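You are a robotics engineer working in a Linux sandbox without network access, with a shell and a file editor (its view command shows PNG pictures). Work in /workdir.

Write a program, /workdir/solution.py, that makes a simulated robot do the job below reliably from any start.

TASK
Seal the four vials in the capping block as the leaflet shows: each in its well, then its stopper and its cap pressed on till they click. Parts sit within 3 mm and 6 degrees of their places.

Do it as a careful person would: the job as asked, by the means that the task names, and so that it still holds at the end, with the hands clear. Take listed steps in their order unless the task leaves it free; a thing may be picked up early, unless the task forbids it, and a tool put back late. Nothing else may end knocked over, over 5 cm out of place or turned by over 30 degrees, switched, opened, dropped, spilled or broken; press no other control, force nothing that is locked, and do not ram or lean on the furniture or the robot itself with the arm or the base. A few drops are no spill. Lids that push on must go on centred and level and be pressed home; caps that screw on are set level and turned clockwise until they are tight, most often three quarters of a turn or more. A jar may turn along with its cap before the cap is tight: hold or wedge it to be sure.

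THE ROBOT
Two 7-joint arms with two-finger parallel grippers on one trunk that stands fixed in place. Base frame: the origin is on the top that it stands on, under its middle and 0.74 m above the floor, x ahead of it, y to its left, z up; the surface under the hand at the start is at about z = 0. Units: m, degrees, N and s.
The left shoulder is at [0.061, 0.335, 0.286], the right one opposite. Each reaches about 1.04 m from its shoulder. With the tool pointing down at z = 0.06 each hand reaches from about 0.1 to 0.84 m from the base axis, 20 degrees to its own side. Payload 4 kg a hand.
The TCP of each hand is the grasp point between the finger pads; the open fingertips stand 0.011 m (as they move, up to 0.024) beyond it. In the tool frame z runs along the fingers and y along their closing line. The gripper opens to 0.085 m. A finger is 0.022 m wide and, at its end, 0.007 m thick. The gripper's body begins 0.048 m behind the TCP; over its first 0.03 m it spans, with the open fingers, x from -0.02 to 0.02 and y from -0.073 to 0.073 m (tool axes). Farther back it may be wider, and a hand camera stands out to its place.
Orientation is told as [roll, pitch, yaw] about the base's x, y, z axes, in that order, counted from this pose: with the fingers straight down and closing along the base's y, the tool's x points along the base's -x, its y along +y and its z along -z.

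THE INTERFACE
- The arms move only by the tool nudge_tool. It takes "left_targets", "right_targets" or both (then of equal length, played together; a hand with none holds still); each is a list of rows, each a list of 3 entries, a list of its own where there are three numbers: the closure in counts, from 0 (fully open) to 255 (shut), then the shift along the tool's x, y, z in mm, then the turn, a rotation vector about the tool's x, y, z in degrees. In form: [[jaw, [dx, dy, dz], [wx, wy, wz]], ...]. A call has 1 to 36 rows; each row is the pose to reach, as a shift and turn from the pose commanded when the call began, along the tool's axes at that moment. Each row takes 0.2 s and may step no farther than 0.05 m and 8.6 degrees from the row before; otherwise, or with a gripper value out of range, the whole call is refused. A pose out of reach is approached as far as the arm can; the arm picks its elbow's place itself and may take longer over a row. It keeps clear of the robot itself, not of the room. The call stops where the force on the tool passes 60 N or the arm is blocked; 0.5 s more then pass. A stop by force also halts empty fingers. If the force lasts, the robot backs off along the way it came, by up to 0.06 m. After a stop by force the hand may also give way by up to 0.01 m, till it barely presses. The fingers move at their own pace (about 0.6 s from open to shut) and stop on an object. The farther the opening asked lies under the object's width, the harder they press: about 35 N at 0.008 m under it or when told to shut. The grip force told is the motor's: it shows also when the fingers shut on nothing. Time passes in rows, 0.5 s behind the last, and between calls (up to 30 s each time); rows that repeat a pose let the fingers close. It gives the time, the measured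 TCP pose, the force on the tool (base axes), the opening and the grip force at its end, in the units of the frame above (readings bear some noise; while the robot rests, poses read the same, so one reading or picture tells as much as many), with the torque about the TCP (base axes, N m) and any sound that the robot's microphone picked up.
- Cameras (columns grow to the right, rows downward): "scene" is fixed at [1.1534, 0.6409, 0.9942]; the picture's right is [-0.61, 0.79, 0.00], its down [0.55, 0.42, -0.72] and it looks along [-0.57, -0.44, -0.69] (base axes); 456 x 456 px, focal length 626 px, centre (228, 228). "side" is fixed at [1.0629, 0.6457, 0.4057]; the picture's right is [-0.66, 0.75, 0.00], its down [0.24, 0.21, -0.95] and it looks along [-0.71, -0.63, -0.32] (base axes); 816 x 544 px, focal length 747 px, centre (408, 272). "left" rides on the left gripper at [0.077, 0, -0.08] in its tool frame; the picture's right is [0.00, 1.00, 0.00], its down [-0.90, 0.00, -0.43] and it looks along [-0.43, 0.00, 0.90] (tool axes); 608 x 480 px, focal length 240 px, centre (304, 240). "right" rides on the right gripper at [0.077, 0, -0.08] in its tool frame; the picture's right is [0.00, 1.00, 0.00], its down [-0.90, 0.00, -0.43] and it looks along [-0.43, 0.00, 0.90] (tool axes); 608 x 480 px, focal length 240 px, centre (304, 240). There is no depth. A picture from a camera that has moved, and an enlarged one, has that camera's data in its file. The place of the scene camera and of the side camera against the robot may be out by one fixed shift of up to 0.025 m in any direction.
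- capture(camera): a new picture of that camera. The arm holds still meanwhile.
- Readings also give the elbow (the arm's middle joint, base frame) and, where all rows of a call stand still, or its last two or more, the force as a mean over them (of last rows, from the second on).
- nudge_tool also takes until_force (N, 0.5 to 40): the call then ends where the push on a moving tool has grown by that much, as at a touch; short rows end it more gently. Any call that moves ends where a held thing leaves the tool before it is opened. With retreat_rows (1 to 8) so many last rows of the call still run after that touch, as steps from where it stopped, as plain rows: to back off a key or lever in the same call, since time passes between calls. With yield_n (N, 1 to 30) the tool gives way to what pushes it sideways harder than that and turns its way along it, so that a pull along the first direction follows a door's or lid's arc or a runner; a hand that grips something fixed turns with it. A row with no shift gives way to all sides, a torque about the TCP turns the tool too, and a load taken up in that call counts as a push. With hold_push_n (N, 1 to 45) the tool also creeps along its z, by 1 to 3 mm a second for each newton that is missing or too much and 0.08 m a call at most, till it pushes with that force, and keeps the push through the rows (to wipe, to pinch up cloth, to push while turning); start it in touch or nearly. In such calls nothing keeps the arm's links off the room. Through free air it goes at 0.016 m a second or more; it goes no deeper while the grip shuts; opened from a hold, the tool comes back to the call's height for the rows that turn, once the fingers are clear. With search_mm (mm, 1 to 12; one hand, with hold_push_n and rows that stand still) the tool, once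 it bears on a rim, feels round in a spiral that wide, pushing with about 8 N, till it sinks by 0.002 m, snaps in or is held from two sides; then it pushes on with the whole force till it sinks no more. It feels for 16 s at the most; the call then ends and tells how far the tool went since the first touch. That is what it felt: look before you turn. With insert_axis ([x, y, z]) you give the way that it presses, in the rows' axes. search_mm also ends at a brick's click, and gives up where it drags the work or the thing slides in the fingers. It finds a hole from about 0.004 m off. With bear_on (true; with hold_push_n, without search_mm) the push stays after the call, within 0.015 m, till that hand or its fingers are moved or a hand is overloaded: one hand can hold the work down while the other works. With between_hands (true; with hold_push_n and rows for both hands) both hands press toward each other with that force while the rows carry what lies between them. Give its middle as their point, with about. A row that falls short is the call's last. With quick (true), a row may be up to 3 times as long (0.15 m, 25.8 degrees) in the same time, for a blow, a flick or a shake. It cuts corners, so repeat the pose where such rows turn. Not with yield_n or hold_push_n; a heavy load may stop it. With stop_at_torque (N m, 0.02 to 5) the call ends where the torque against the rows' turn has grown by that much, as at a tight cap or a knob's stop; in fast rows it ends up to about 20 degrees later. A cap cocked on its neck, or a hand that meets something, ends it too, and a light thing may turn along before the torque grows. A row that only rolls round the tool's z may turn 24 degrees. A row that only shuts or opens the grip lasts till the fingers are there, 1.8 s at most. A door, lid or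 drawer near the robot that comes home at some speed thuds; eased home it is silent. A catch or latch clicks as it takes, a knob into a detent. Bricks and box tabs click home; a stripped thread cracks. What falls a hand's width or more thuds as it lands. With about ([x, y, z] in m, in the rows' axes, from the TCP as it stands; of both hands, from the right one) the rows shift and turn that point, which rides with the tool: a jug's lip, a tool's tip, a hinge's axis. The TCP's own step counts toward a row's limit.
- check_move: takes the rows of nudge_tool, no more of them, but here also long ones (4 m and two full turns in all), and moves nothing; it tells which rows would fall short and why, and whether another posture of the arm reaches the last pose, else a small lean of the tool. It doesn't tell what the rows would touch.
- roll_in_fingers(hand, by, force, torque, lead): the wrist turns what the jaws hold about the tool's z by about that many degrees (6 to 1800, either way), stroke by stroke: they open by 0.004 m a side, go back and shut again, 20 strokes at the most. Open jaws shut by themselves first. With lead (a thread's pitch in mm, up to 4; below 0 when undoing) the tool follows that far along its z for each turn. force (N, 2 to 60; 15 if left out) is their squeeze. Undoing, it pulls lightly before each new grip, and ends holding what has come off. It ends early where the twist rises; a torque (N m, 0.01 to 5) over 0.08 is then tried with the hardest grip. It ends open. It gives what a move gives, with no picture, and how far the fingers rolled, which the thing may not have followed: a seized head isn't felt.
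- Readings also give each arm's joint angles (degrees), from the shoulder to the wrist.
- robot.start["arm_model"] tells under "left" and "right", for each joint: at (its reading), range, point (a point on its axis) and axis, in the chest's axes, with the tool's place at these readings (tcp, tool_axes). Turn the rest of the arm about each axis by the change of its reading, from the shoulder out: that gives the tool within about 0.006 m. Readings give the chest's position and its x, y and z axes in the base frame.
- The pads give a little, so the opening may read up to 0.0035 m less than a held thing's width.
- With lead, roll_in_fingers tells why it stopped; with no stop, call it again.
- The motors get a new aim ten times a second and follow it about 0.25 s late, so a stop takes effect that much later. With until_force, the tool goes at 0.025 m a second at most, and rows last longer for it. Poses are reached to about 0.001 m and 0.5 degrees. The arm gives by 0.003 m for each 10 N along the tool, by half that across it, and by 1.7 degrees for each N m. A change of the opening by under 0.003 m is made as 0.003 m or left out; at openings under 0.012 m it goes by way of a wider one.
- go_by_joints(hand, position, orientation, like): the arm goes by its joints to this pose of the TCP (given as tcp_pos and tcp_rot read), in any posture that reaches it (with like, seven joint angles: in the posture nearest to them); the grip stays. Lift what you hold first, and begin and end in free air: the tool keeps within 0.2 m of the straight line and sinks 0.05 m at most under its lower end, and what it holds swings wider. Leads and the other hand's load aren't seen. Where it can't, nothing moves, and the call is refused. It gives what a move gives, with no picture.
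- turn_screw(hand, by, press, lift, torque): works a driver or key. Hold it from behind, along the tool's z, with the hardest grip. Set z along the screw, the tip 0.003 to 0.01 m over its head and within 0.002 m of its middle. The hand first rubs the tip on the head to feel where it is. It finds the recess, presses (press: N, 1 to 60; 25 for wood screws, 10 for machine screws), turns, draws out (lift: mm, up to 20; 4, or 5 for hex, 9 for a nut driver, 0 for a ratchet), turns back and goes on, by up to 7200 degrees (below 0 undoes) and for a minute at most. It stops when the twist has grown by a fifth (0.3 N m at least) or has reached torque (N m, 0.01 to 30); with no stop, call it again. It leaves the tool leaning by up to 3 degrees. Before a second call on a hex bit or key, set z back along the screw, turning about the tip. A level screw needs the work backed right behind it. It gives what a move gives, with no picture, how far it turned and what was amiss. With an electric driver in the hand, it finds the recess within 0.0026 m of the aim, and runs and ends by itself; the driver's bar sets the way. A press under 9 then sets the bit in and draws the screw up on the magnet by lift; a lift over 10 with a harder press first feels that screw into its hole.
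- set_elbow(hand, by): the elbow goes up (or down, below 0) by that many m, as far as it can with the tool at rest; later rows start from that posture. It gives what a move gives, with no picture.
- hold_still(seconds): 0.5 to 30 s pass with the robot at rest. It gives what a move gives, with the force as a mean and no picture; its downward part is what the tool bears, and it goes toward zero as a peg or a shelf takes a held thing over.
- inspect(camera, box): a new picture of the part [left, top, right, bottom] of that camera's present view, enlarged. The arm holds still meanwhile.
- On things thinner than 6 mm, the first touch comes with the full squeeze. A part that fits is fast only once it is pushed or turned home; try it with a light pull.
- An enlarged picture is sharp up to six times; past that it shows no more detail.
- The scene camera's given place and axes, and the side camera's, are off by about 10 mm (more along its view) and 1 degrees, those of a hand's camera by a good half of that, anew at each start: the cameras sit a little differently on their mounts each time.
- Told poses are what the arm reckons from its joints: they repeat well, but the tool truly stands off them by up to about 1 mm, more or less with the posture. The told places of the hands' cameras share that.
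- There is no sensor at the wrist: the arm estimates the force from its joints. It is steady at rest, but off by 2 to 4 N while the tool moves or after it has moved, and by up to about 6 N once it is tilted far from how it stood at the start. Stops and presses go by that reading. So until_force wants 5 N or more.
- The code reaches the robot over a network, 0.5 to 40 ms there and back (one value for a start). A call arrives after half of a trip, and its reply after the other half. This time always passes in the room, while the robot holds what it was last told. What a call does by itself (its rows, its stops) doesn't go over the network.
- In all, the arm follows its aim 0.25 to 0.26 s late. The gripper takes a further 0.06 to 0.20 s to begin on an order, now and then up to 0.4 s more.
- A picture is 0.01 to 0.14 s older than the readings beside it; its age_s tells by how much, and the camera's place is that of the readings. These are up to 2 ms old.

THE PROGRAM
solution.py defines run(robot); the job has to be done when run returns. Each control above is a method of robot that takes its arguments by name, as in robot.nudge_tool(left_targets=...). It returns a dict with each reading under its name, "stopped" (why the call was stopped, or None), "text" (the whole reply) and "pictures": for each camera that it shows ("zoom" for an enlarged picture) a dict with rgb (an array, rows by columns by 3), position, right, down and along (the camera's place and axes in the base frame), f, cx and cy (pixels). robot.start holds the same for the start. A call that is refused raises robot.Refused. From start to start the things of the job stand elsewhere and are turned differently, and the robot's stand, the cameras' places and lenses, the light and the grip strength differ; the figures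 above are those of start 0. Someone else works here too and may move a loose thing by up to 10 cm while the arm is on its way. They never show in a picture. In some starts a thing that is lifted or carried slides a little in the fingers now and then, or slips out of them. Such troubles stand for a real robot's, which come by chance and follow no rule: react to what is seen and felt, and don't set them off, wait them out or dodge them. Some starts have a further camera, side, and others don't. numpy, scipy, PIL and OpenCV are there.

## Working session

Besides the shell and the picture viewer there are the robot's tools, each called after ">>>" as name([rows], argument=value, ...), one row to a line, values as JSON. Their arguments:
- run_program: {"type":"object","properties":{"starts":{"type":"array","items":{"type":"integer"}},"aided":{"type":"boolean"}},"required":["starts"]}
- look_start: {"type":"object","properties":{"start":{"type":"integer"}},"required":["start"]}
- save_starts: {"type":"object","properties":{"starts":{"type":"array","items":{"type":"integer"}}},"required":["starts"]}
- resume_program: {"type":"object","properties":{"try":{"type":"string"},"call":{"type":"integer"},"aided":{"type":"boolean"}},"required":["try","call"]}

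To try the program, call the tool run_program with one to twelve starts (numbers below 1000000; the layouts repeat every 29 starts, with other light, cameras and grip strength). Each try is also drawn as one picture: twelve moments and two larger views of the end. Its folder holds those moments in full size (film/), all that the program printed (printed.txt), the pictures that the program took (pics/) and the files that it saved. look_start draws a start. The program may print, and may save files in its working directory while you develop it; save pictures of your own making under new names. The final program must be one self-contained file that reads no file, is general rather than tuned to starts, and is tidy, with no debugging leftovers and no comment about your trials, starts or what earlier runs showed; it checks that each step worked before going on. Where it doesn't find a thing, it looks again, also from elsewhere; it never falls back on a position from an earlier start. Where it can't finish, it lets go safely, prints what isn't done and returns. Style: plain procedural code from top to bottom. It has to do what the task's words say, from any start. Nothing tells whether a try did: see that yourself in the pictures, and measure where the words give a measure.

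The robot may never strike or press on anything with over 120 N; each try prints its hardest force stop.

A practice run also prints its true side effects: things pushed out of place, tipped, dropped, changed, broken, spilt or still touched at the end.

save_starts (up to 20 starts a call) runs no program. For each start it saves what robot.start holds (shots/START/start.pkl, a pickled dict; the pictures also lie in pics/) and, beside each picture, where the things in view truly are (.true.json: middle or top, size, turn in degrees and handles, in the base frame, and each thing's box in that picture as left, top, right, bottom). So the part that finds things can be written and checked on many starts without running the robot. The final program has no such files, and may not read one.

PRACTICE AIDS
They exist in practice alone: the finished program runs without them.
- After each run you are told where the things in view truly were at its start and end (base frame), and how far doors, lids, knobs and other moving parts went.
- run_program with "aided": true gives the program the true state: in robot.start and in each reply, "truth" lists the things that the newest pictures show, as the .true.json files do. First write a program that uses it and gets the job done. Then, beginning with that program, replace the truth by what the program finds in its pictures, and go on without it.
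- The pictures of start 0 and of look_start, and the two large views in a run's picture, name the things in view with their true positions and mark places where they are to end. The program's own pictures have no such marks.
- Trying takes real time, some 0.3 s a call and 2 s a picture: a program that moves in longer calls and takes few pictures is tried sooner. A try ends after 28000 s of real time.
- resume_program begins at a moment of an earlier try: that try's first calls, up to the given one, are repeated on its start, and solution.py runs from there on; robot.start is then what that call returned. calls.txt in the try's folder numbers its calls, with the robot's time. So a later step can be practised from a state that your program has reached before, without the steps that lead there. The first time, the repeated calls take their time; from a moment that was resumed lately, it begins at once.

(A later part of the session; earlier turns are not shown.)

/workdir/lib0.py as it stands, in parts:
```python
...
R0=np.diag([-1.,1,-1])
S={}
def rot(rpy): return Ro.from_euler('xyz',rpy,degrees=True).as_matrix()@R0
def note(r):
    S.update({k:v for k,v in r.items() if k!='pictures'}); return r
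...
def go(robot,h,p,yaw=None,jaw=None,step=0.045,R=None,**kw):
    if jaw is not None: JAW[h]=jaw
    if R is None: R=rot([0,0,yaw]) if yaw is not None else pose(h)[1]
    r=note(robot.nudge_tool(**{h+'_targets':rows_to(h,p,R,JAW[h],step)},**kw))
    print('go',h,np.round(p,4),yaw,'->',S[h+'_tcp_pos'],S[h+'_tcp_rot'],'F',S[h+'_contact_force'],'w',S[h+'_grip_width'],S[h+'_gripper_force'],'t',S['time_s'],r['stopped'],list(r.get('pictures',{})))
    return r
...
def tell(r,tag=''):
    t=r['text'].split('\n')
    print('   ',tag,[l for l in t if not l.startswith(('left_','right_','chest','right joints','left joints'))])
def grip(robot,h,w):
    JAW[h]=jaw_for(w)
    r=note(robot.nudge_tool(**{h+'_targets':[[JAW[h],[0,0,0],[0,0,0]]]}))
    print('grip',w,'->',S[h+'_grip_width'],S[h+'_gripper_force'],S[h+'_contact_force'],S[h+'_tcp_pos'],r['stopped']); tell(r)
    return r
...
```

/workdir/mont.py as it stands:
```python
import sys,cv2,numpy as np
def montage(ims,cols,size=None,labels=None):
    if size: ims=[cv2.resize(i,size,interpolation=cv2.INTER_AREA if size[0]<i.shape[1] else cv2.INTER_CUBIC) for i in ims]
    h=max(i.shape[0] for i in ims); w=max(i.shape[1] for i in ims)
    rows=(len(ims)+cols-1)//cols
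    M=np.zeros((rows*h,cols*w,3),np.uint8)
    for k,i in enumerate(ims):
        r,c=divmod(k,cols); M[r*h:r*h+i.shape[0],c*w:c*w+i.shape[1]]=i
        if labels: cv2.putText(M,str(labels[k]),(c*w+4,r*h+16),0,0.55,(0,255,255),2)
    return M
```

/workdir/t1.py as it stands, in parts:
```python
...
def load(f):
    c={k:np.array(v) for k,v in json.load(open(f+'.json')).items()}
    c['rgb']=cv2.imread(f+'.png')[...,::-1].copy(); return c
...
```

View /workdir/v/c.png

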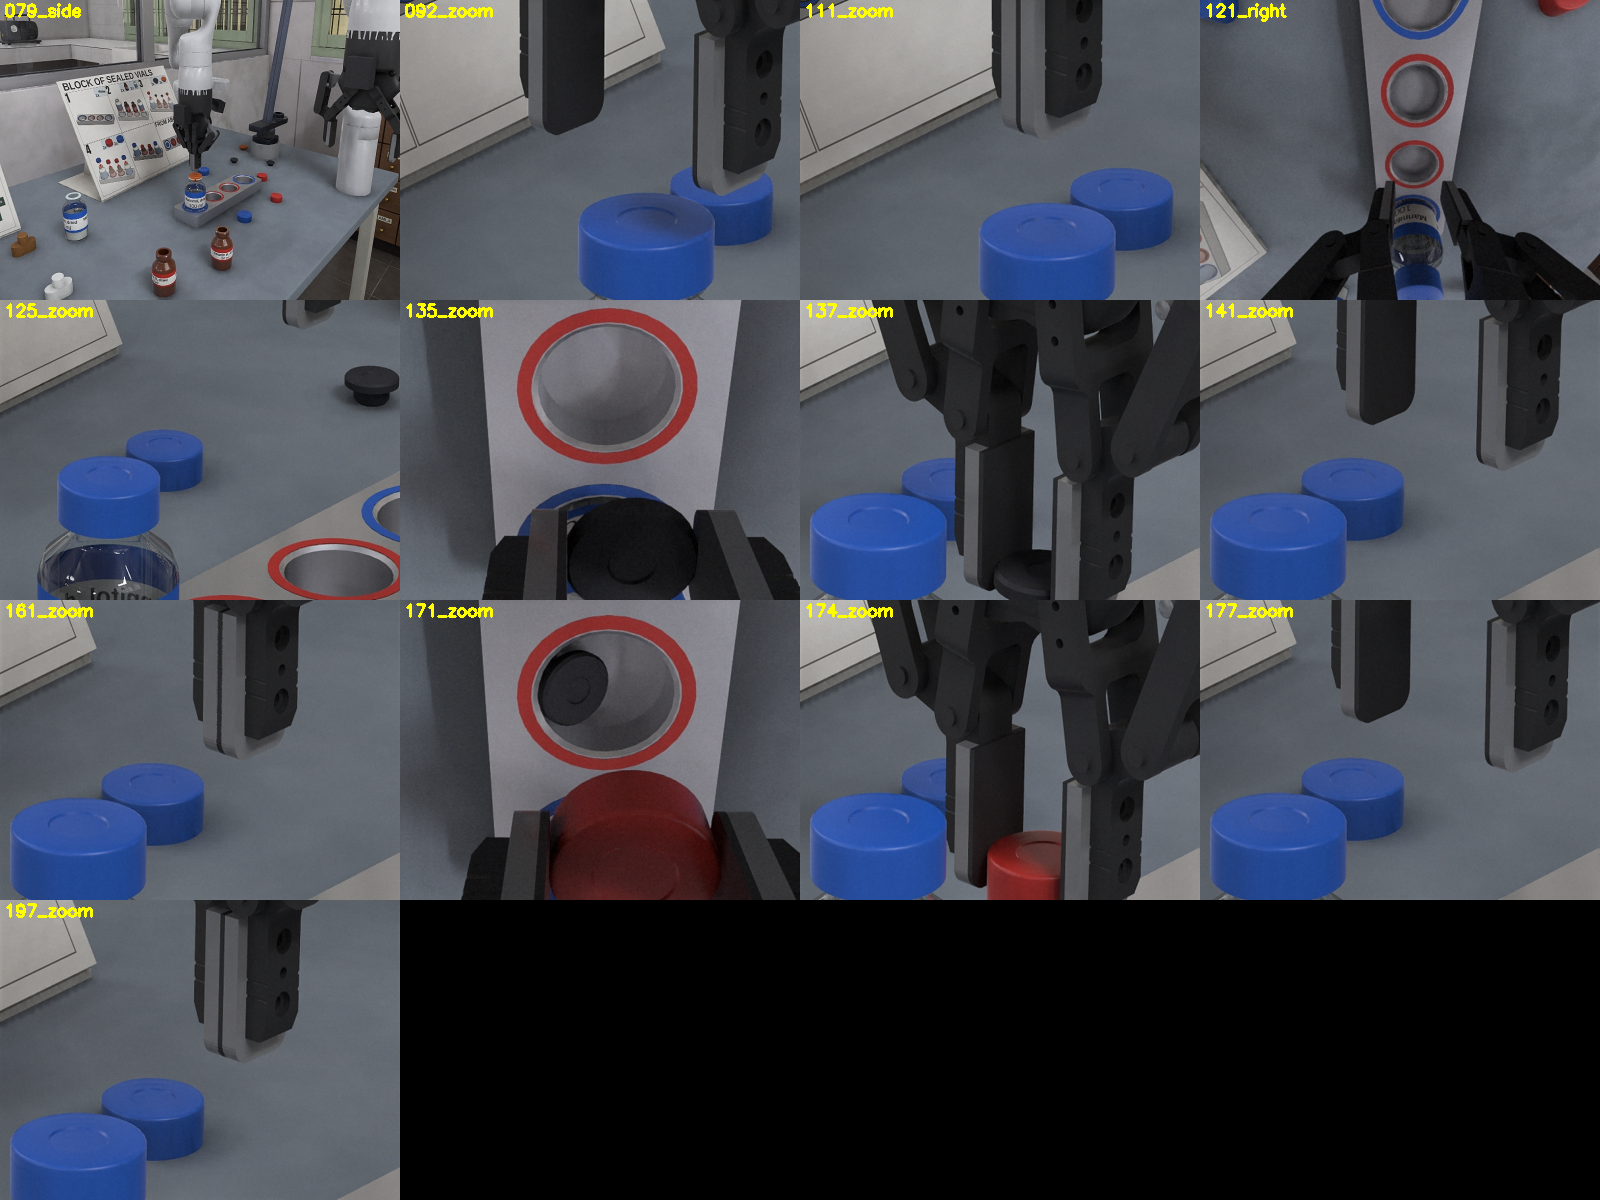

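```bash
cd /workdir; cat > kin0.py <<'E'
def turn(axis,ang):
    K=np.cross(np.eye(3),axis)
    return np.eye(3)+np.sin(ang)[...,None,None]*K+(1-np.cos(ang))[...,None,None]*(K@K)
def fk(m,q,chest=np.array([0,0,0.2858])):
    q=np.atleast_2d(q); n=len(q)
    R=np.tile(np.eye(3),(n,1,1)); t=np.tile(chest,(n,1)); pts=[];ax=[]
    for j in range(7):
        a=np.array(m['axis'][j]); a=a/np.linalg.norm(a); p=np.array(m['point'][j])
        w=R@p+t; pts.append(w); ax.append(R@a)
        R=R@turn(a,np.radians(q[:,j]-m['at'][j])); t=w-R@p
    return R@np.array(m['tcp'])+t,R@np.array(m['tool_axes']).T,np.stack(pts,1),np.stack(ax,1)
def ik(m,p,R,q0,free=(0,1,3,4,5,6)):
    q=np.array(q0,float)
    for i in range(100):
        P,Rq,pts,ax=fk(m,q)
        e=np.r_[p-P[0],0.3*Ro.from_matrix(R@Rq[0].T).as_rotvec()]
        J=np.r_[np.cross(ax[0],P[0]-pts[0]).T,0.3*ax[0].T][:,free]
        d=J.T@np.linalg.solve(J@J.T+1e-4*np.eye(6),e)
        q[list(free)]+=np.degrees(d/max(1,np.abs(d).max()/0.3))
    return q,np.linalg.norm(e)
E
cat > t2.py <<'E'
exec(open('lib0.py').read()); exec(open('kin0.py').read())
np.set_printoptions(precision=4,suppress=True,linewidth=150)
for st in [0,4,22]:
  s=pickle.load(open('shots/%d/start.pkl'%st,'rb'))
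  for h in ['left','right']:
    m=s['arm_model'][h]
    P,R,pts,ax=fk(m,np.zeros(7)); print(st,h,P[0],'\n',R[0].T.ravel()); 
    if st==0: print(np.c_[pts[0],ax[0]])
s=pickle.load(open('shots/0/start.pkl','rb'))
for q,p in [([48.1, 34.3, -13.2, 80.3, 8.1, 66.5, 117.6],[0.3493, 0.1, 0.1995]),([16.0, 44.0, -45.0, 60.9, -8.1, 110.8, -59.7],[0.2998, 0.0004, 0.3499]),([55.8, 18.7, 7.1, 94.6, -2.3, 66.6, 46.8],[0.3299, -0.001, 0.2506])]:
    print(fk(s['arm_model']['right'],q)[0][0]-p)
E
python3 t2.py
cat > exp1.py <<'E'
def run(robot):
    note(robot.start); M=robot.start['arm_model']
    def gj(h,q):
        P,R,_,_=fk(M[h],q); t=time.time(); t0=S['time_s']
        try:
            r=note(robot.go_by_joints(hand=h,position=list(P[0]),orientation=list(Ro.from_matrix(R[0]@R0.T).as_euler('xyz',degrees=True)),like=list(map(float,q))))
            print(h,np.round(q,1),'->',S[h+'_joint angles'],np.round(1000*(P[0]-S[h+'_tcp_pos']),1),'sim',round(S['time_s']-t0,1),'real',round(time.time()-t,1),r['stopped']); tell(r)
        except robot.Refused as e: print('refused',q,e,time.time()-t)
    for h,p,rpy,q0 in [('right',[0.33,-0.15,0.38],[0,0,0],[33,16,0,90,0,74,135]),('left',[0.33,0.15,0.38],[0,0,0],[33,16,0,90,0,74,135]),
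        ('right',[0.33,-0.15,0.38],[0,0,-120],[33,16,0,90,0,74,15]),('right',[0.33,-0.15,0.38],[0,0,120],[33,16,0,90,0,74,-105]),
        ('left',[0.06,0.6,0.38],[0,0,0],[-90,16,0,90,0,74,0]),('left',[0.04,0.6,0.2],[0,0,0],[-90,16,0,90,0,74,0]),('left',[0.4,0.33,0.2],[0,0,0],[0,16,0,90,0,74,0]),
        ('left',[0.4,0.33,0.2],[0,0,0],[0,16,40,90,0,74,0]),('left',[0.4,0.335,0.2],[0,0,0],[0,16,40,90,0,74,0]),('left',[0.1,0.75,0.3],[0,0,0],[-90,16,0,90,0,74,0]),('left',[0.45,0.1,0.3],[0,0,0],[30,16,0,90,0,74,0]),
        ('right',[0.3,0.05,0.3],[0,0,120],[60,16,0,90,0,74,-105]),
        ]:
        q,e=ik(M[h],np.array(p),rot(rpy),q0); q=(q+180)%360-180; print(h,p,rpy,e)
        gj(h,q)
    gj('left',[0,0,0,10,0,10,0])
    robot.capture(camera='scene')
    gj('left',[0,0,0,90,0,90,0])
    r=go(robot,'right',[0.06,0.25,0.2]); print(r['text'])
    robot.capture(camera='scene')
E
cat lib0.py kin0.py exp1.py > solution.py
```

```text
0 left [0.06   0.3288 1.3304] 
 [-1.      0.0002  0.     -0.0002 -1.     -0.      0.     -0.      1.    ]
[[ 0.06    0.33    0.1575  0.      0.     -1.    ]
 [ 0.06    0.3354  0.2858 -0.      1.      0.    ]
 [ 0.06    0.3417  0.4962  0.0001  0.      1.    ]
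 [ 0.06    0.3353  0.7065  0.      1.     -0.    ]
 [ 0.06    0.329   0.915   0.     -0.      1.    ]
 [ 0.06    0.3288  1.0209  0.0002  1.      0.    ]
 [ 0.06    0.3287  1.1883  0.     -0.      1.    ]]
0 right [ 0.06   -0.3286  1.3305] 
 [-1.      0.0001 -0.     -0.0001 -1.     -0.     -0.     -0.      1.    ]
[[ 0.06   -0.33    0.1575  0.      0.      1.    ]
 [ 0.06   -0.3354  0.2858  0.      1.      0.    ]
 [ 0.0599 -0.3417  0.4962  0.     -0.     -1.    ]
 [ 0.06   -0.3354  0.7066  0.      1.      0.    ]
 [ 0.06   -0.329   0.9151 -0.0001 -0.     -1.    ]
 [ 0.06   -0.3288  1.021   0.      1.     -0.    ]
 [ 0.06   -0.3286  1.1885  0.      0.     -1.    ]]
4 left [0.0597 0.3287 1.3304] 
 [-1.     -0.0001 -0.0001  0.0001 -1.      0.     -0.0001  0.      1.    ]
4 right [ 0.0599 -0.3287  1.3305] 
 [-1.     -0.0002 -0.      0.0002 -1.     -0.     -0.     -0.      1.    ]
22 left [0.0598 0.3287 1.3304] 
 [-1. -0. -0.  0. -1.  0. -0.  0.  1.]
22 right [ 0.0601 -0.3287  1.3305] 
 [-1.     -0.0001  0.      0.0001 -1.     -0.      0.     -0.      1.    ]
[-0.     -0.0007 -0.0002]
[ 0.0004 -0.0002  0.0004]
[0.0003 0.0002 0.0002]
```

>>> run_program(starts=[0], aided=true)

```text
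start 0: the program ran to its end; ended at 90 s after 17 calls; force stops 0; side effects: none; picture: runs/010_start0/film.png
truly, at the start (base frame, m): vial capping block middle [0.375, 0.1, 0.013], turned -180.0 degrees; large clear vial middle [0.501, -0.038, 0.044], turned 48.0 degrees; small amber vial middle [0.576, 0.259, 0.035], turned 58.0 degrees; small amber vial middle [0.699, 0.227, 0.035], turned 179.0 degrees; large clear vial middle [0.713, -0.037, 0.044], turned -5.0 degrees; orange vial stopper middle [0.517, 0.18, 0.006], turned 51.0 degrees; blue vial cap middle [0.27, -0.052, 0.007], turned -53.0 degrees; black vial stopper middle [0.134, -0.035, 0.006], turned 95.0 degrees; red vial cap middle [0.27, 0.203, 0.007], turned 113.0 degrees; black vial stopper middle [0.073, 0.067, 0.006], turned -173.0 degrees; red vial cap middle [0.184, 0.105, 0.007], turned 78.0 degrees; orange vial stopper middle [0.012, -0.083, 0.006], turned 58.0 degrees; blue vial cap middle [0.406, 0.195, 0.007], turned -58.0 degrees; vial sealing leaflet middle [0.39, -0.241, 0.133], turned -174.0 degrees
truly, at the end (base frame, m): vial capping block middle [0.375, 0.1, 0.013], turned -180.0 degrees; large clear vial middle [0.501, -0.038, 0.044], turned 48.0 degrees; small amber vial middle [0.576, 0.259, 0.035], turned 58.0 degrees; small amber vial middle [0.699, 0.227, 0.035], turned 179.0 degrees; large clear vial middle [0.713, -0.037, 0.044], turned -5.0 degrees; orange vial stopper middle [0.517, 0.18, 0.006], turned 51.0 degrees; blue vial cap middle [0.27, -0.052, 0.007], turned -53.0 degrees; black vial stopper middle [0.134, -0.035, 0.006], turned 95.0 degrees; red vial cap middle [0.27, 0.203, 0.007], turned 113.0 degrees; black vial stopper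 middle [0.073, 0.067, 0.006], turned -173.0 degrees; red vial cap middle [0.184, 0.105, 0.007], turned 78.0 degrees; orange vial stopper middle [0.012, -0.083, 0.006], turned 58.0 degrees; blue vial cap middle [0.406, 0.195, 0.007], turned -58.0 degrees
 12.0, 14.7, 115.0, -3.9, 53.5, -175.4] [0.2 0.  0.2] sim 5.3 real 4.7 None
     ['time_s: 51.0']
left [0.4, 0.33, 0.2] [0, 0, 0] 2.281479815344156e-16
left [  32.7   13.6   40.   115.7  -10.7   54.3 -167.2] -> [32.5, 13.6, 39.9, 115.7, -10.8, 54.3, -167.1] [ 0.1 -0.1  0.1] sim 1.9 real 2.0 None
     ['time_s: 52.9']
left [0.4, 0.335, 0.2] [0, 0, 0] 1.7387442359276138e-16
left [  31.9   13.6   40.   115.7  -10.7   54.3 -166.4] -> [31.7, 13.6, 40.0, 115.7, -10.9, 54.4, -166.2] [ 0.6 -0.3  0.2] sim 0.7 real 0.7 None
     ['time_s: 53.6']
left [0.1, 0.75, 0.3] [0, 0, 0] 2.9688271207125056e-16
left [-84.7  16.3   0.   88.5   0.   75.2 -95.3] -> [-81.2, 16.5, 4.8, 88.2, -1.4, 75.7, -93.8] [ 0.3 -0.6  0.5] sim 5.8 real 5.0 None
     ['time_s: 59.4']
left [0.45, 0.1, 0.3] [0, 0, 0] 4.909085030276599e-16
left [ 30.4  20.4   0.   82.7   0.   77.  149.6] -> [27.7, 20.4, -3.7, 82.7, 1.2, 76.8, 148.5] [ 0.4 -0.2  0.4] sim 13.0 real 11.5 None
     ['time_s: 72.4']
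right [0.3, 0.05, 0.3] [0, 0, 120] 2.442087914888406e-16
refused [ 5.75559405e+01  1.99220886e+01  0.00000000e+00  8.33013422e+01
 -2.26671829e-03  7.67785056e+01 -1.17558598e+02] it found no way there; nothing moved 0.8231244087219238
left [ 0  0  0 10  0 10  0] -> [7.2, -0.6, 7.9, 10.8, -2.9, 9.9, 2.5] [ 0.6 -0.3  0.3] sim 9.4 real 7.8 None
     ['time_s: 81.8']
left [ 0  0  0 90  0 90  0] -> [-0.6, 0.1, -0.6, 90.1, 0.0, 89.9, -0.2] [-0.1  0.1  1. ] sim 5.2 real 4.5 None
     ['time_s: 87.0']
go right [0.06 0.25 0.2 ] None -> [0.0892, 0.2094, 0.2176] [0.2, -0.1, 120.1] F [-0.6, 0.8, 2.5] w 0.0851 0.0 t 90.5 None []
time_s: 90.5
left_tcp_pos: [0.3743, 0.3287, 0.3968]
left_tcp_rot: [0.0, 0.0, -179.8]
left_contact_force: [-0.1, -1.3, 0.4]
left_moment: [0.3, 0.07, -0.04]
left_grip_width: 0.0851
left_gripper_force: 0.0
left_joint angles: [-0.6, 0.0, -0.6, 90.1, 0.0, 89.9, -0.2]
left_elbow: [0.06, 0.3351, 0.707]
right_tcp_pos: [0.0892, 0.2094, 0.2176]
right_tcp_rot: [0.2, -0.1, 120.1]
right_contact_force: [-0.6, 0.8, 2.5]
right_moment: [-0.08, -0.18, 0.19]
right_grip_width: 0.0851
right_gripper_force: 0.0
right_joint angles: [77.2, 36.6, -17.2, 73.3, 10.5, 71.6, -154.4]
right_elbow: [0.121, -0.0879, 0.6249]
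right hand out of reach, approached as far as the arm can: row 11 (row 11: the arm would meet the other arm; short by 0.009 m and 0.0 degrees)
right joints allow a turn about the tool's z of: [50.0, -40.0]
chest position: [0.0002, 0.0001, 0.2856]
chest axes: [[1.0, 0.0, 0.0], [0.0, 1.0, 0.0], [0.0, 0.0, 1.0]]
```

```bash
cd /workdir; cut -c1-330 runs/010_start0/printed.txt | head -42
```

```text
right [0.33, -0.15, 0.38] [0, 0, 0] 2.375219748864111e-16
right [ 33.5   1.4   0.   91.6  -0.   86.9 146.5] -> [29.9, 1.5, -3.6, 91.6, 0.0, 86.9, 146.6] [ 0.3 -0.   0.2] sim 1.6 real 1.4 None
     ['time_s: 1.6']
left [0.33, 0.15, 0.38] [0, 0, 0] 1.3247031377349909e-16
left [ 33.4   1.4   0.   91.7   0.   86.9 146.5] -> [28.9, 1.5, -4.6, 91.6, 0.1, 86.9, 146.4] [-0.  -0.2  0.1] sim 15.4 real 10.9 None
     ['time_s: 17.0']
right [0.33, -0.15, 0.38] [0, 0, -120] 1.5083705368318993e-16
right [33.4  1.4  0.  91.6 -0.  86.9 26.6] -> [30.6, 1.6, -2.8, 91.6, -0.1, 87.0, 26.6] [0.5 0.  0.3] sim 6.8 real 5.4 None
     ['time_s: 23.8']
right [0.33, -0.15, 0.38] [0, 0, 120] 2.54223498951567e-16
right [ 33.5   1.4   0.   91.7  -0.   86.9 -93.5] -> [31.3, 1.6, -2.0, 91.6, -0.1, 87.0, -93.3] [0.3 0.2 0.2] sim 6.7 real 5.8 None
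     ['time_s: 30.5']
left [0.06, 0.6, 0.38] [0, 0, 0] 2.7120004678683325e-16
left [-90.3  -6.    0.   98.7   0.   87.3 -89.7] -> [-85.8, -6.1, 3.9, 98.8, 0.4, 87.3, -90.3] [-0.2  0.   0.2] sim 12.6 real 9.4 None
     ['time_s: 43.1']
left [0.04, 0.6, 0.2] [0, 0, 0] 2.184247655710852e-16
left [-94.5   3.4   0.  125.2   0.   51.4 -85.5] -> [-86.5, 3.4, 8.6, 125.3, -0.7, 51.4, -84.5] [ 0.  -0.4  0. ] sim 2.6 real 2.7 None
     ['time_s: 45.7']
left [0.4, 0.33, 0.2] [0, 0, 0] 2.5795226859296187e-16
left [  -0.2   12.     0.   114.6    0.    53.3 -179.8] -> [12.1, 12.0, 14.7, 115.0, -3.9, 53.5, -175.4] [0.2 0.  0.2] sim 5.3 real 4.7 None
     ['time_s: 51.0']
left [0.4, 0.33, 0.2] [0, 0, 0] 2.281479815344156e-16
left [  32.7   13.6   40.   115.7  -10.7   54.3 -167.2] -> [32.5, 13.6, 39.9, 115.7, -10.8, 54.3, -167.1] [ 0.1 -0.1  0.1] sim 1.9 real 2.0 None
     ['time_s: 52.9']
left [0.4, 0.335, 0.2] [0, 0, 0] 1.7387442359276138e-16
left [  31.9   13.6   40.   115.7  -10.7   54.3 -166.4] -> [31.7, 13.6, 40.0, 115.7, -10.9, 54.4, -166.2] [ 0.6 -0.3  0.2] sim 0.7 real 0.7 None
     ['time_s: 53.6']
left [0.1, 0.75, 0.3] [0, 0, 0] 2.9688271207125056e-16
left [-84.7  16.3   0.   88.5   0.   75.2 -95.3] -> [-81.2, 16.5, 4.8, 88.2, -1.4, 75.7, -93.8] [ 0.3 -0.6  0.5] sim 5.8 real 5.0 None
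     ['time_s: 59.4']
left [0.45, 0.1, 0.3] [0, 0, 0] 4.909085030276599e-16
left [ 30.4  20.4   0.   82.7   0.   77.  149.6] -> [27.7, 20.4, -3.7, 82.7, 1.2, 76.8, 148.5] [ 0.4 -0.2  0.4] sim 13.0 real 11.5 None
     ['time_s: 72.4']
right [0.3, 0.05, 0.3] [0, 0, 120] 2.442087914888406e-16
refused [ 5.75559405e+01  1.99220886e+01  0.00000000e+00  8.33013422e+01
 -2.26671829e-03  7.67785056e+01 -1.17558598e+02] it found no way there; nothing moved 0.8231244087219238
left [ 0  0  0 10  0 10  0] -> [7.2, -0.6, 7.9, 10.8, -2.9, 9.9, 2.5] [ 0.6 -0.3  0.3] sim 9.4 real 7.8 None
     ['time_s: 81.8']
left [ 0  0  0 90  0 90  0] -> [-0.6, 0.1, -0.6, 90.1, 0.0, 89.9, -0.2] [-0.1  0.1  1. ] sim 5.2 real 4.5 None
     ['time_s: 87.0']
go right [0.06 0.25 0.2 ] None -> [0.0892, 0.2094, 0.2176] [0.2, -0.1, 120.1] F [-0.6, 0.8, 2.5] w 0.0851 0.0 t 90.5 None []
time_s: 90.5
```

```bash
cd /workdir; cat > dev.py <<'E'
import numpy as np,cv2,json,pickle,glob,os
from scipy.optimize import least_squares
from scipy.spatial.transform import Rotation as Ro
from mont import montage
np.set_printoptions(precision=4,suppress=True,linewidth=170)
def loadpic(f):
    c={k:(np.array(v) if isinstance(v,list) else v) for k,v in json.load(open(f+'.json')).items()}
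    c['rgb']=cv2.imread(f+'.png')[...,::-1].copy(); return c
def proj(c,P):
    d=np.asarray(P)-c['position']; z=d@c['along']
    return np.stack([c['cx']+c['f']*(d@c['right'])/z,c['cy']+c['f']*(d@c['down'])/z],-1),z
def adj(c,x):
    A=np.stack([c['right'],c['down'],c['along']],1); B=A@Ro.from_rotvec(x[3:]).as_matrix()
    return dict(c,position=c['position']+A@x[:3],right=B[:,0],down=B[:,1],along=B[:,2])
def truecam(st,name):
    s=pickle.load(open('shots/%d/start.pkl'%st,'rb')); c=s['pictures'][name]
    H,W=c['rgb'].shape[:2]
    T=[t for t in json.load(open('shots/%d/pics/000_%s.true.json'%(st,name)))['things'] if ('cap' in t['name'].split() or 'stopper' in t['name']) and min(t['box'][:2])>0 and t['box'][2]<W-1 and t['box'][3]<H-1]
    P=np.array([t['centre'] for t in T]); uv=np.array([[(t['box'][0]+t['box'][2])/2,(t['box'][1]+t['box'][3])/2] for t in T])
    f=lambda x: np.r_[(proj(adj(c,x),P)[0]-uv).ravel(),x[:3]/0.02,x[3:]/0.02]
    r=least_squares(f,np.zeros(6),loss='soft_l1'); return adj(c,r.x),s
E
cat > t3.py <<'E'
from dev import *
ims=[]
for st,name in [(0,'side'),(22,'scene'),(21,'scene'),(9,'scene'),(12,'scene'),(20,'scene'),(25,'scene'),(7,'scene')]:
    c,s=truecam(st,name)
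    u,_=proj(c,np.array([0,0,0.12])); k=3
    x0=int(np.clip(u[0]-75,0,c['rgb'].shape[1]-150)); y0=int(np.clip(u[1]-100,0,c['rgb'].shape[0]-190))
    im=cv2.resize(c['rgb'][y0:y0+190,x0:x0+150,::-1],None,fx=k,fy=k,interpolation=cv2.INTER_CUBIC)
    im=(255*(im/255.)**0.6).astype(np.uint8)
    def line(P,col):
        uv=(proj(c,np.array(P))[0]-[x0,y0])*k
        cv2.polylines(im,[uv.astype(np.int32)],False,col,1)
    t=np.linspace(0,2*np.pi,40)
    for z in [0,0.045]: line(np.c_[0.047*np.cos(t),0.047*np.sin(t),z+0*t],(0,255,0))
    for z in [0.085,0.105]: line([[0.055,-0.028,z],[0.055,0.028,z],[-0.11,0.028,z],[-0.11,-0.028,z],[0.055,-0.028,z]],(0,255,255))
    line([[0,0,0.1],[-0.07,0,0.6]],(0,0,255))
    for z in np.arange(0.1,0.61,0.1): line([[-0.14*(z-0.1),-0.017,z],[-0.14*(z-0.1),0.017,z]],(0,0,255))
    ims.append(im)
cv2.imwrite('v/c.png',montage(ims,4))
E
python3 t3.py
```

```text
Traceback (most recent call last):
  File "/workdir/t3.py", line 4, in <module>
    c,s=truecam(st,name)
        ~~~~~~~^^^^^^^^^
  File "/workdir/dev.py", line 18, in truecam
    T=[t for t in json.load(open('shots/%d/pics/000_%s.true.json'%(st,name)))['things'] if ('cap' in t['name'].split() or 'stopper' in t['name']) and min(t['box'][:2])>0 and t['box'][2]<W-1 and t['box'][3]<H-1]
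                                                                                                                                                          ~^^^^^^^
KeyError: 'box'
```

View /workdir/v/c.png

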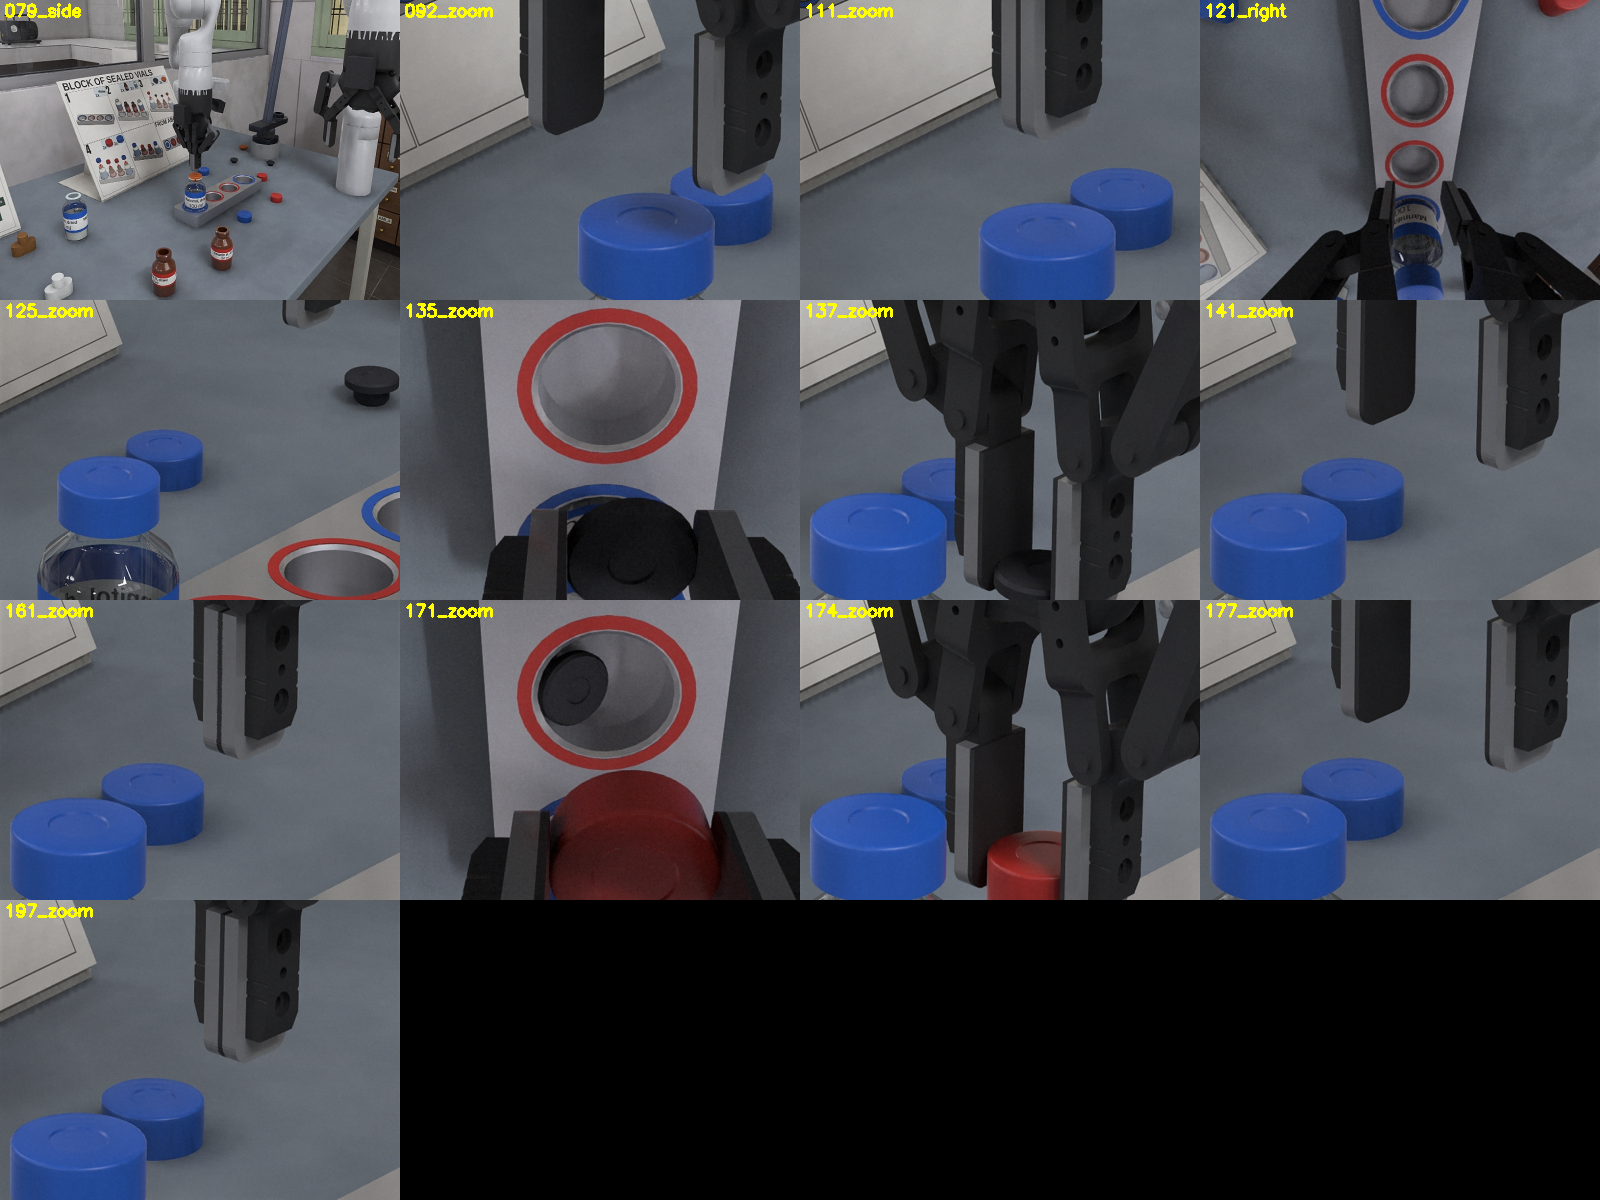

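```bash
cd /workdir; sed -i "s/if ('cap' in t\['name'\].split()/if 'box' in t and ('cap' in t['name'].split()/" dev.py; cat > exp1.py <<'E'
def run(robot):
    note(robot.start); M=robot.start['arm_model']; log={}
    def gj(h,p,rpy):
        try: note(robot.go_by_joints(hand=h,position=p,orientation=rpy)); print(S[h+'_tcp_pos'],S[h+'_tcp_rot'])
        except robot.Refused as e: print('refused',e)
    def shot(name,h,box=None):
        r=robot.inspect(camera=h,box=box or [0,0,608,480]); log[name]=(r['pictures']['zoom'],dict(S))
    go(robot,'left',[0.4,0.45,0.25],0)
    go(robot,'right',[0.4,0.05,0.25],R=rot([0,0,0]))
    go(robot,'right',[0.4,0.0,0.25],R=rot([0,-60,90]))
    print(S['right_joint angles'])
    for yaw in [0,90]:
        go(robot,'left',[0.4,0.42,0.25],yaw,jaw=0)
        for w in ([0.085] if yaw==0 else [0.085,0.06,0.04,0.0]):
            grip(robot,'left',w); shot('hand%d_%d'%(yaw,w*1000),'right',[214,150,394,292])
        shot('arm%d'%yaw,'right',[100,100,500,416])
    go(robot,'left',[0.3,0.5,0.3],90)
    go(robot,'right',[0.3,0.0,0.3],R=rot([0,0,90]))
    gj('right',[0.1,-0.1,0.35],[0,0,0]) if 0 else None
    gj('left',[0.0,0.3,0.35],[0,0,0]) if 0 else None
    go(robot,'right',[0.3,-0.1,0.3],R=rot([0,-55,150]))
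    shot('mast1','right')
    shot('mast1z','right',[200,40,400,200])
    go(robot,'right',[0.3,0.05,0.3],R=rot([0,-75,170]))
    shot('mast2','right')
    pickle.dump(log,open('log.pkl','wb'))
E
cat lib0.py kin0.py exp1.py > solution.py; python3 t3.py
```

```text
(no output)
```

>>> run_program(starts=[0], aided=true)

```text
start 0: the program ran to its end; ended at 23 s after 24 calls; force stops 0; side effects: fv leaflet is still touched; picture: runs/011_start0/film.png
truly, at the start (base frame, m): vial capping block middle [0.375, 0.1, 0.013], turned -180.0 degrees; large clear vial middle [0.501, -0.038, 0.044], turned 48.0 degrees; small amber vial middle [0.576, 0.259, 0.035], turned 58.0 degrees; small amber vial middle [0.699, 0.227, 0.035], turned 179.0 degrees; large clear vial middle [0.713, -0.037, 0.044], turned -5.0 degrees; orange vial stopper middle [0.517, 0.18, 0.006], turned 51.0 degrees; blue vial cap middle [0.27, -0.052, 0.007], turned -53.0 degrees; black vial stopper middle [0.134, -0.035, 0.006], turned 95.0 degrees; red vial cap middle [0.27, 0.203, 0.007], turned 113.0 degrees; black vial stopper middle [0.073, 0.067, 0.006], turned -173.0 degrees; red vial cap middle [0.184, 0.105, 0.007], turned 78.0 degrees; orange vial stopper middle [0.012, -0.083, 0.006], turned 58.0 degrees; blue vial cap middle [0.406, 0.195, 0.007], turned -58.0 degrees; vial sealing leaflet middle [0.39, -0.241, 0.133], turned -174.0 degrees
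truly, at the end (base frame, m): vial capping block middle [0.375, 0.1, 0.013], turned -180.0 degrees; large clear vial middle [0.501, -0.038, 0.044], turned 48.0 degrees; small amber vial middle [0.576, 0.259, 0.035], turned 58.0 degrees; small amber vial middle [0.699, 0.227, 0.035], turned 179.0 degrees; large clear vial middle [0.713, -0.037, 0.044], turned -5.0 degrees; orange vial stopper middle [0.517, 0.18, 0.006], turned 51.0 degrees; blue vial cap middle [0.27, -0.052, 0.007], turned -53.0 degrees; black vial stopper middle [0.134, -0.035, 0.006], turned 95.0 degrees; red vial cap middle [0.27, 0.203, 0.007], turned 113.0 degrees; black vial stopper middle [0.073, 0.067, 0.006], turned -173.0 degrees; red vial cap middle [0.184, 0.105, 0.007], turned 78.0 degrees; orange vial stopper middle [0.012, -0.083, 0.006], turned 58.0 degrees; blue vial cap middle [0.406, 0.195, 0.007], turned -58.0 degrees; vial sealing leaflet middle [0.384, -0.218, 0.133], turned -174.0 degrees
go left [0.4  0.45 0.25] 0 -> [0.3995, 0.4499, 0.2495] [0.0, -0.1, 0.0] F [1.0, -1.7, 1.5] w 0.0851 0.0 t 1.3 None []
go right [0.4  0.05 0.25] None -> [0.4004, 0.0491, 0.2505] [0.0, 0.0, -0.1] F [-0.2, 0.0, 0.4] w 0.0851 0.1 t 3.2 None []
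go right [0.4  0.   0.25] None -> [0.3998, 0.0002, 0.2497] [0.0, -59.8, 90.4] F [2.1, 0.6, 0.9] w 0.0851 0.1 t 8.0 None []
[-27.4, 96.6, -121.1, 120.9, 83.2, 60.2, 175.8]
go left [0.4  0.42 0.25] 0 -> [0.3998, 0.4193, 0.2504] [0.1, 0.0, 0.0] F [-0.7, -0.5, 1.0] w 0.0851 0.1 t 8.7 None []
grip 0.085 -> 0.0851 0.1 [-0.7, -0.1, 0.9] [0.3999, 0.4197, 0.2504] None
     ['time_s: 9.4']
go left [0.4  0.42 0.25] 90 -> [0.4005, 0.4198, 0.2488] [0.0, -0.2, 88.4] F [0.1, -2.1, 1.3] w 0.0851 0.1 t 12.5 None []
grip 0.085 -> 0.0851 0.0 [0.1, -2.5, 1.6] [0.4, 0.4201, 0.2488] None
     ['time_s: 13.2']
grip 0.06 -> 0.0605 0.0 [0.3, -2.3, 1.6] [0.4, 0.4201, 0.2487] None
     ['time_s: 14.3']
grip 0.04 -> 0.0403 0.0 [0.3, -2.6, 1.4] [0.4, 0.4201, 0.2487] None
     ['time_s: 15.5']
grip 0.0 -> 0.0 25.5 [0.2, -2.5, 1.4] [0.4, 0.4201, 0.2487] None
     ['time_s: 16.6']
go left [0.3 0.5 0.3] 90 -> [0.2986, 0.5003, 0.301] [0.0, 0.1, 90.2] F [-0.8, -0.4, 1.3] w 0.0 25.2 t 17.9 None []
go right [0.3 0.  0.3] None -> [0.3001, 0.0003, 0.3004] [-0.2, -0.2, 90.0] F [0.4, 1.2, 0.7] w 0.0851 0.0 t 20.1 None []
go right [ 0.3 -0.1  0.3] None -> [0.3014, -0.0554, 0.3226] [5.9, -26.1, 115.0] F [0.0, 1.4, 1.3] w 0.0851 0.1 t 22.6 stopped in row 7 (right hand): the arm was blocked (upper arm on something outside); the commanded pose is now the measured one []
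go right [0.3  0.05 0.3 ] None -> [0.3013, -0.0533, 0.3246] [5.9, -27.2, 116.1] F [-0.4, 0.6, 1.9] w 0.0851 0.0 t 23.3 None []
```

View /workdir/v/c.png

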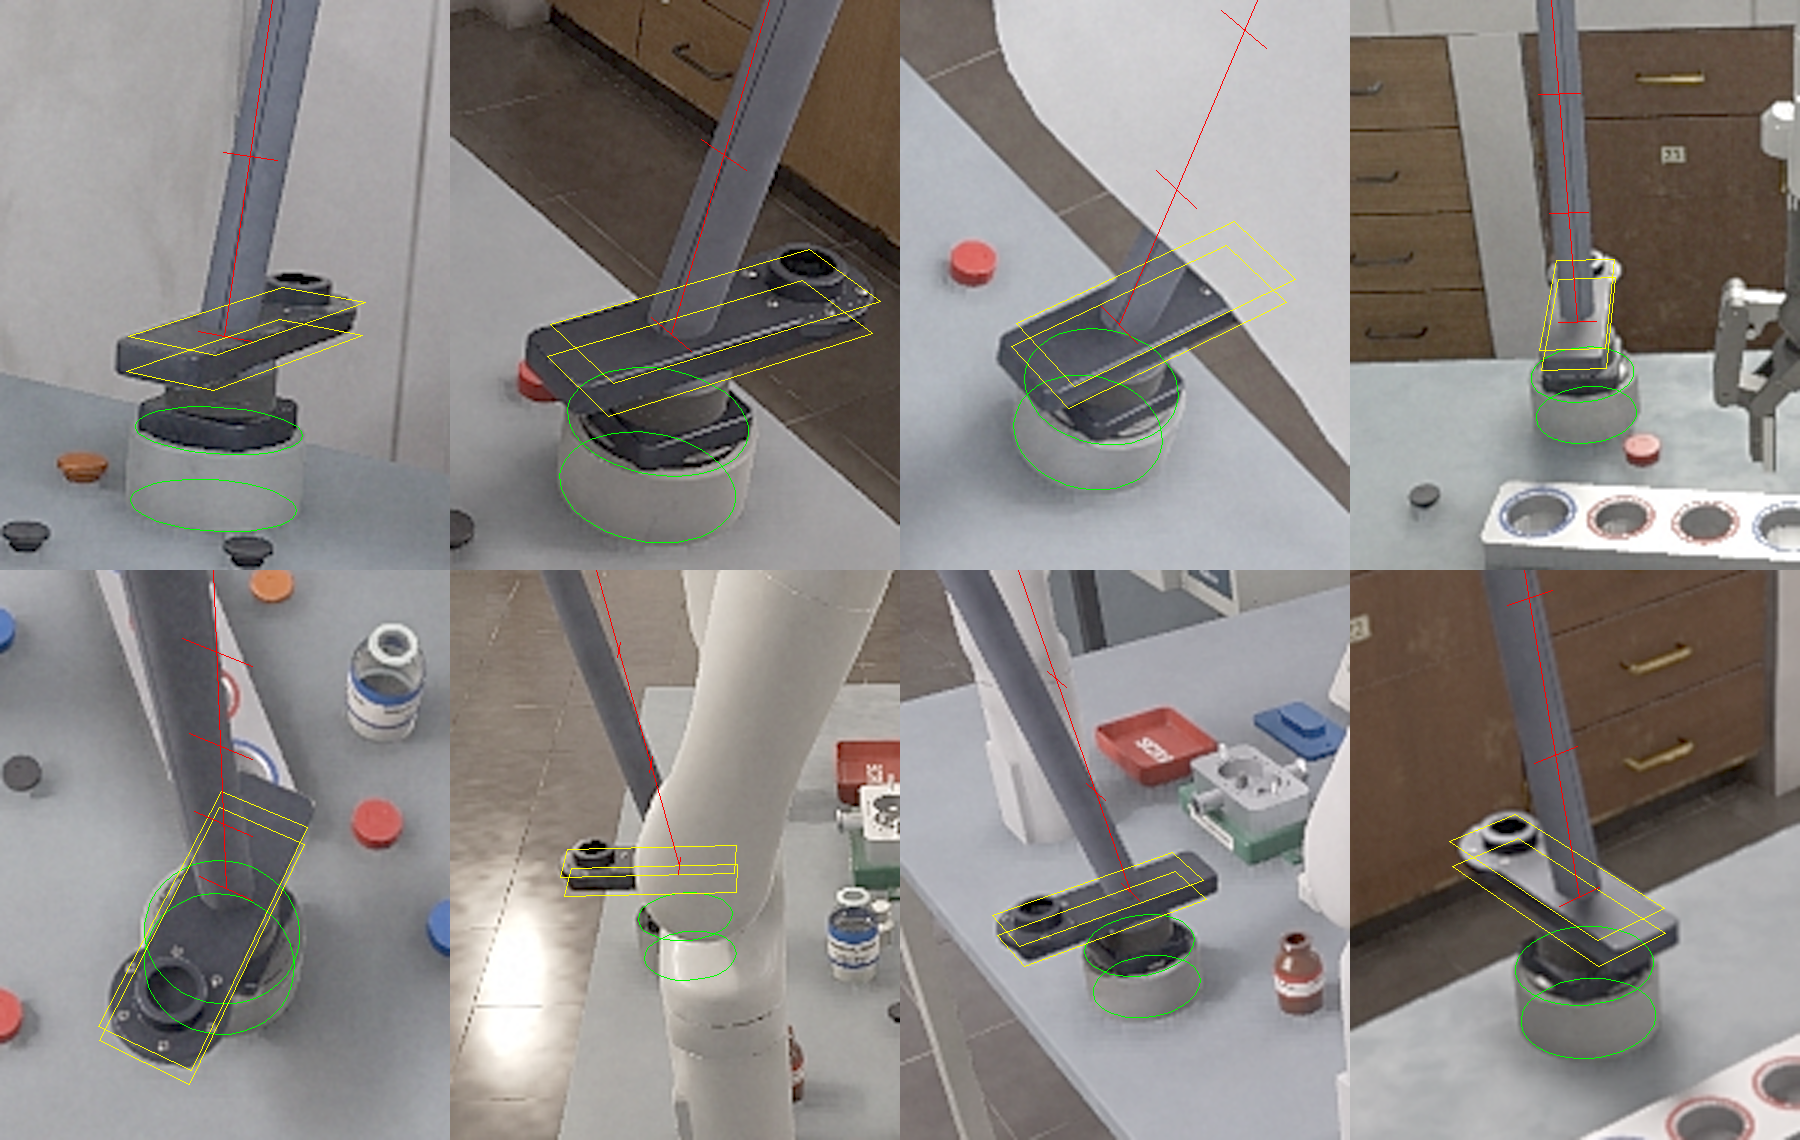

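```bash
cd /workdir; cat > t4.py <<'E'
from dev import *
log=pickle.load(open('runs/011_start0/log.pkl','rb'))
X=np.r_[-0.01306159,-0.00512502,0.00820356,np.radians([0.27826824,-0.73697738,-0.20091778])]
R0=np.diag([-1.,1,-1]); ims=[]
for name in ['arm0','arm90','hand90_60','hand90_0']:
    c,S=log[name]; c=adj(c,X)
    p=np.array(S['left_tcp_pos']); R=Ro.from_euler('xyz',S['left_tcp_rot'],degrees=True).as_matrix()@R0
    ax=0 if name.endswith('m0') else 1
    k=2.0
    a=np.arange(-0.11,0.11,0.001/k); z=np.arange(-0.38,0.04,0.001/k)
    A,Z=np.meshgrid(a,z); P=p+A[...,None]*R[:,ax]+Z[...,None]*R[:,2]
    uv,_=proj(c,P); im=cv2.remap(c['rgb'][...,::-1].copy(),uv[...,0].astype('f'),uv[...,1].astype('f'),cv2.INTER_CUBIC)
    im=(255*(im/255.)**0.55).astype(np.uint8)
    for v in range(-100,101,20): cv2.line(im,(int((v+110)*k),0),(int((v+110)*k),2000),(0,200,0) if v else (0,0,255),1); cv2.putText(im,str(v),(int((v+110)*k)-10,12),0,0.35,(255,0,0))
    for v in range(-360,41,20): cv2.line(im,(0,int((v+380)*k)),(2000,int((v+380)*k)),(0,200,0) if v else (0,0,255),1); cv2.putText(im,str(v),(0,int((v+380)*k)),0,0.4,(255,0,0))
    ims.append(im)
cv2.imwrite('v/c.png',montage(ims,4))
E
python3 t4.py
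```

```text
(no output)
```

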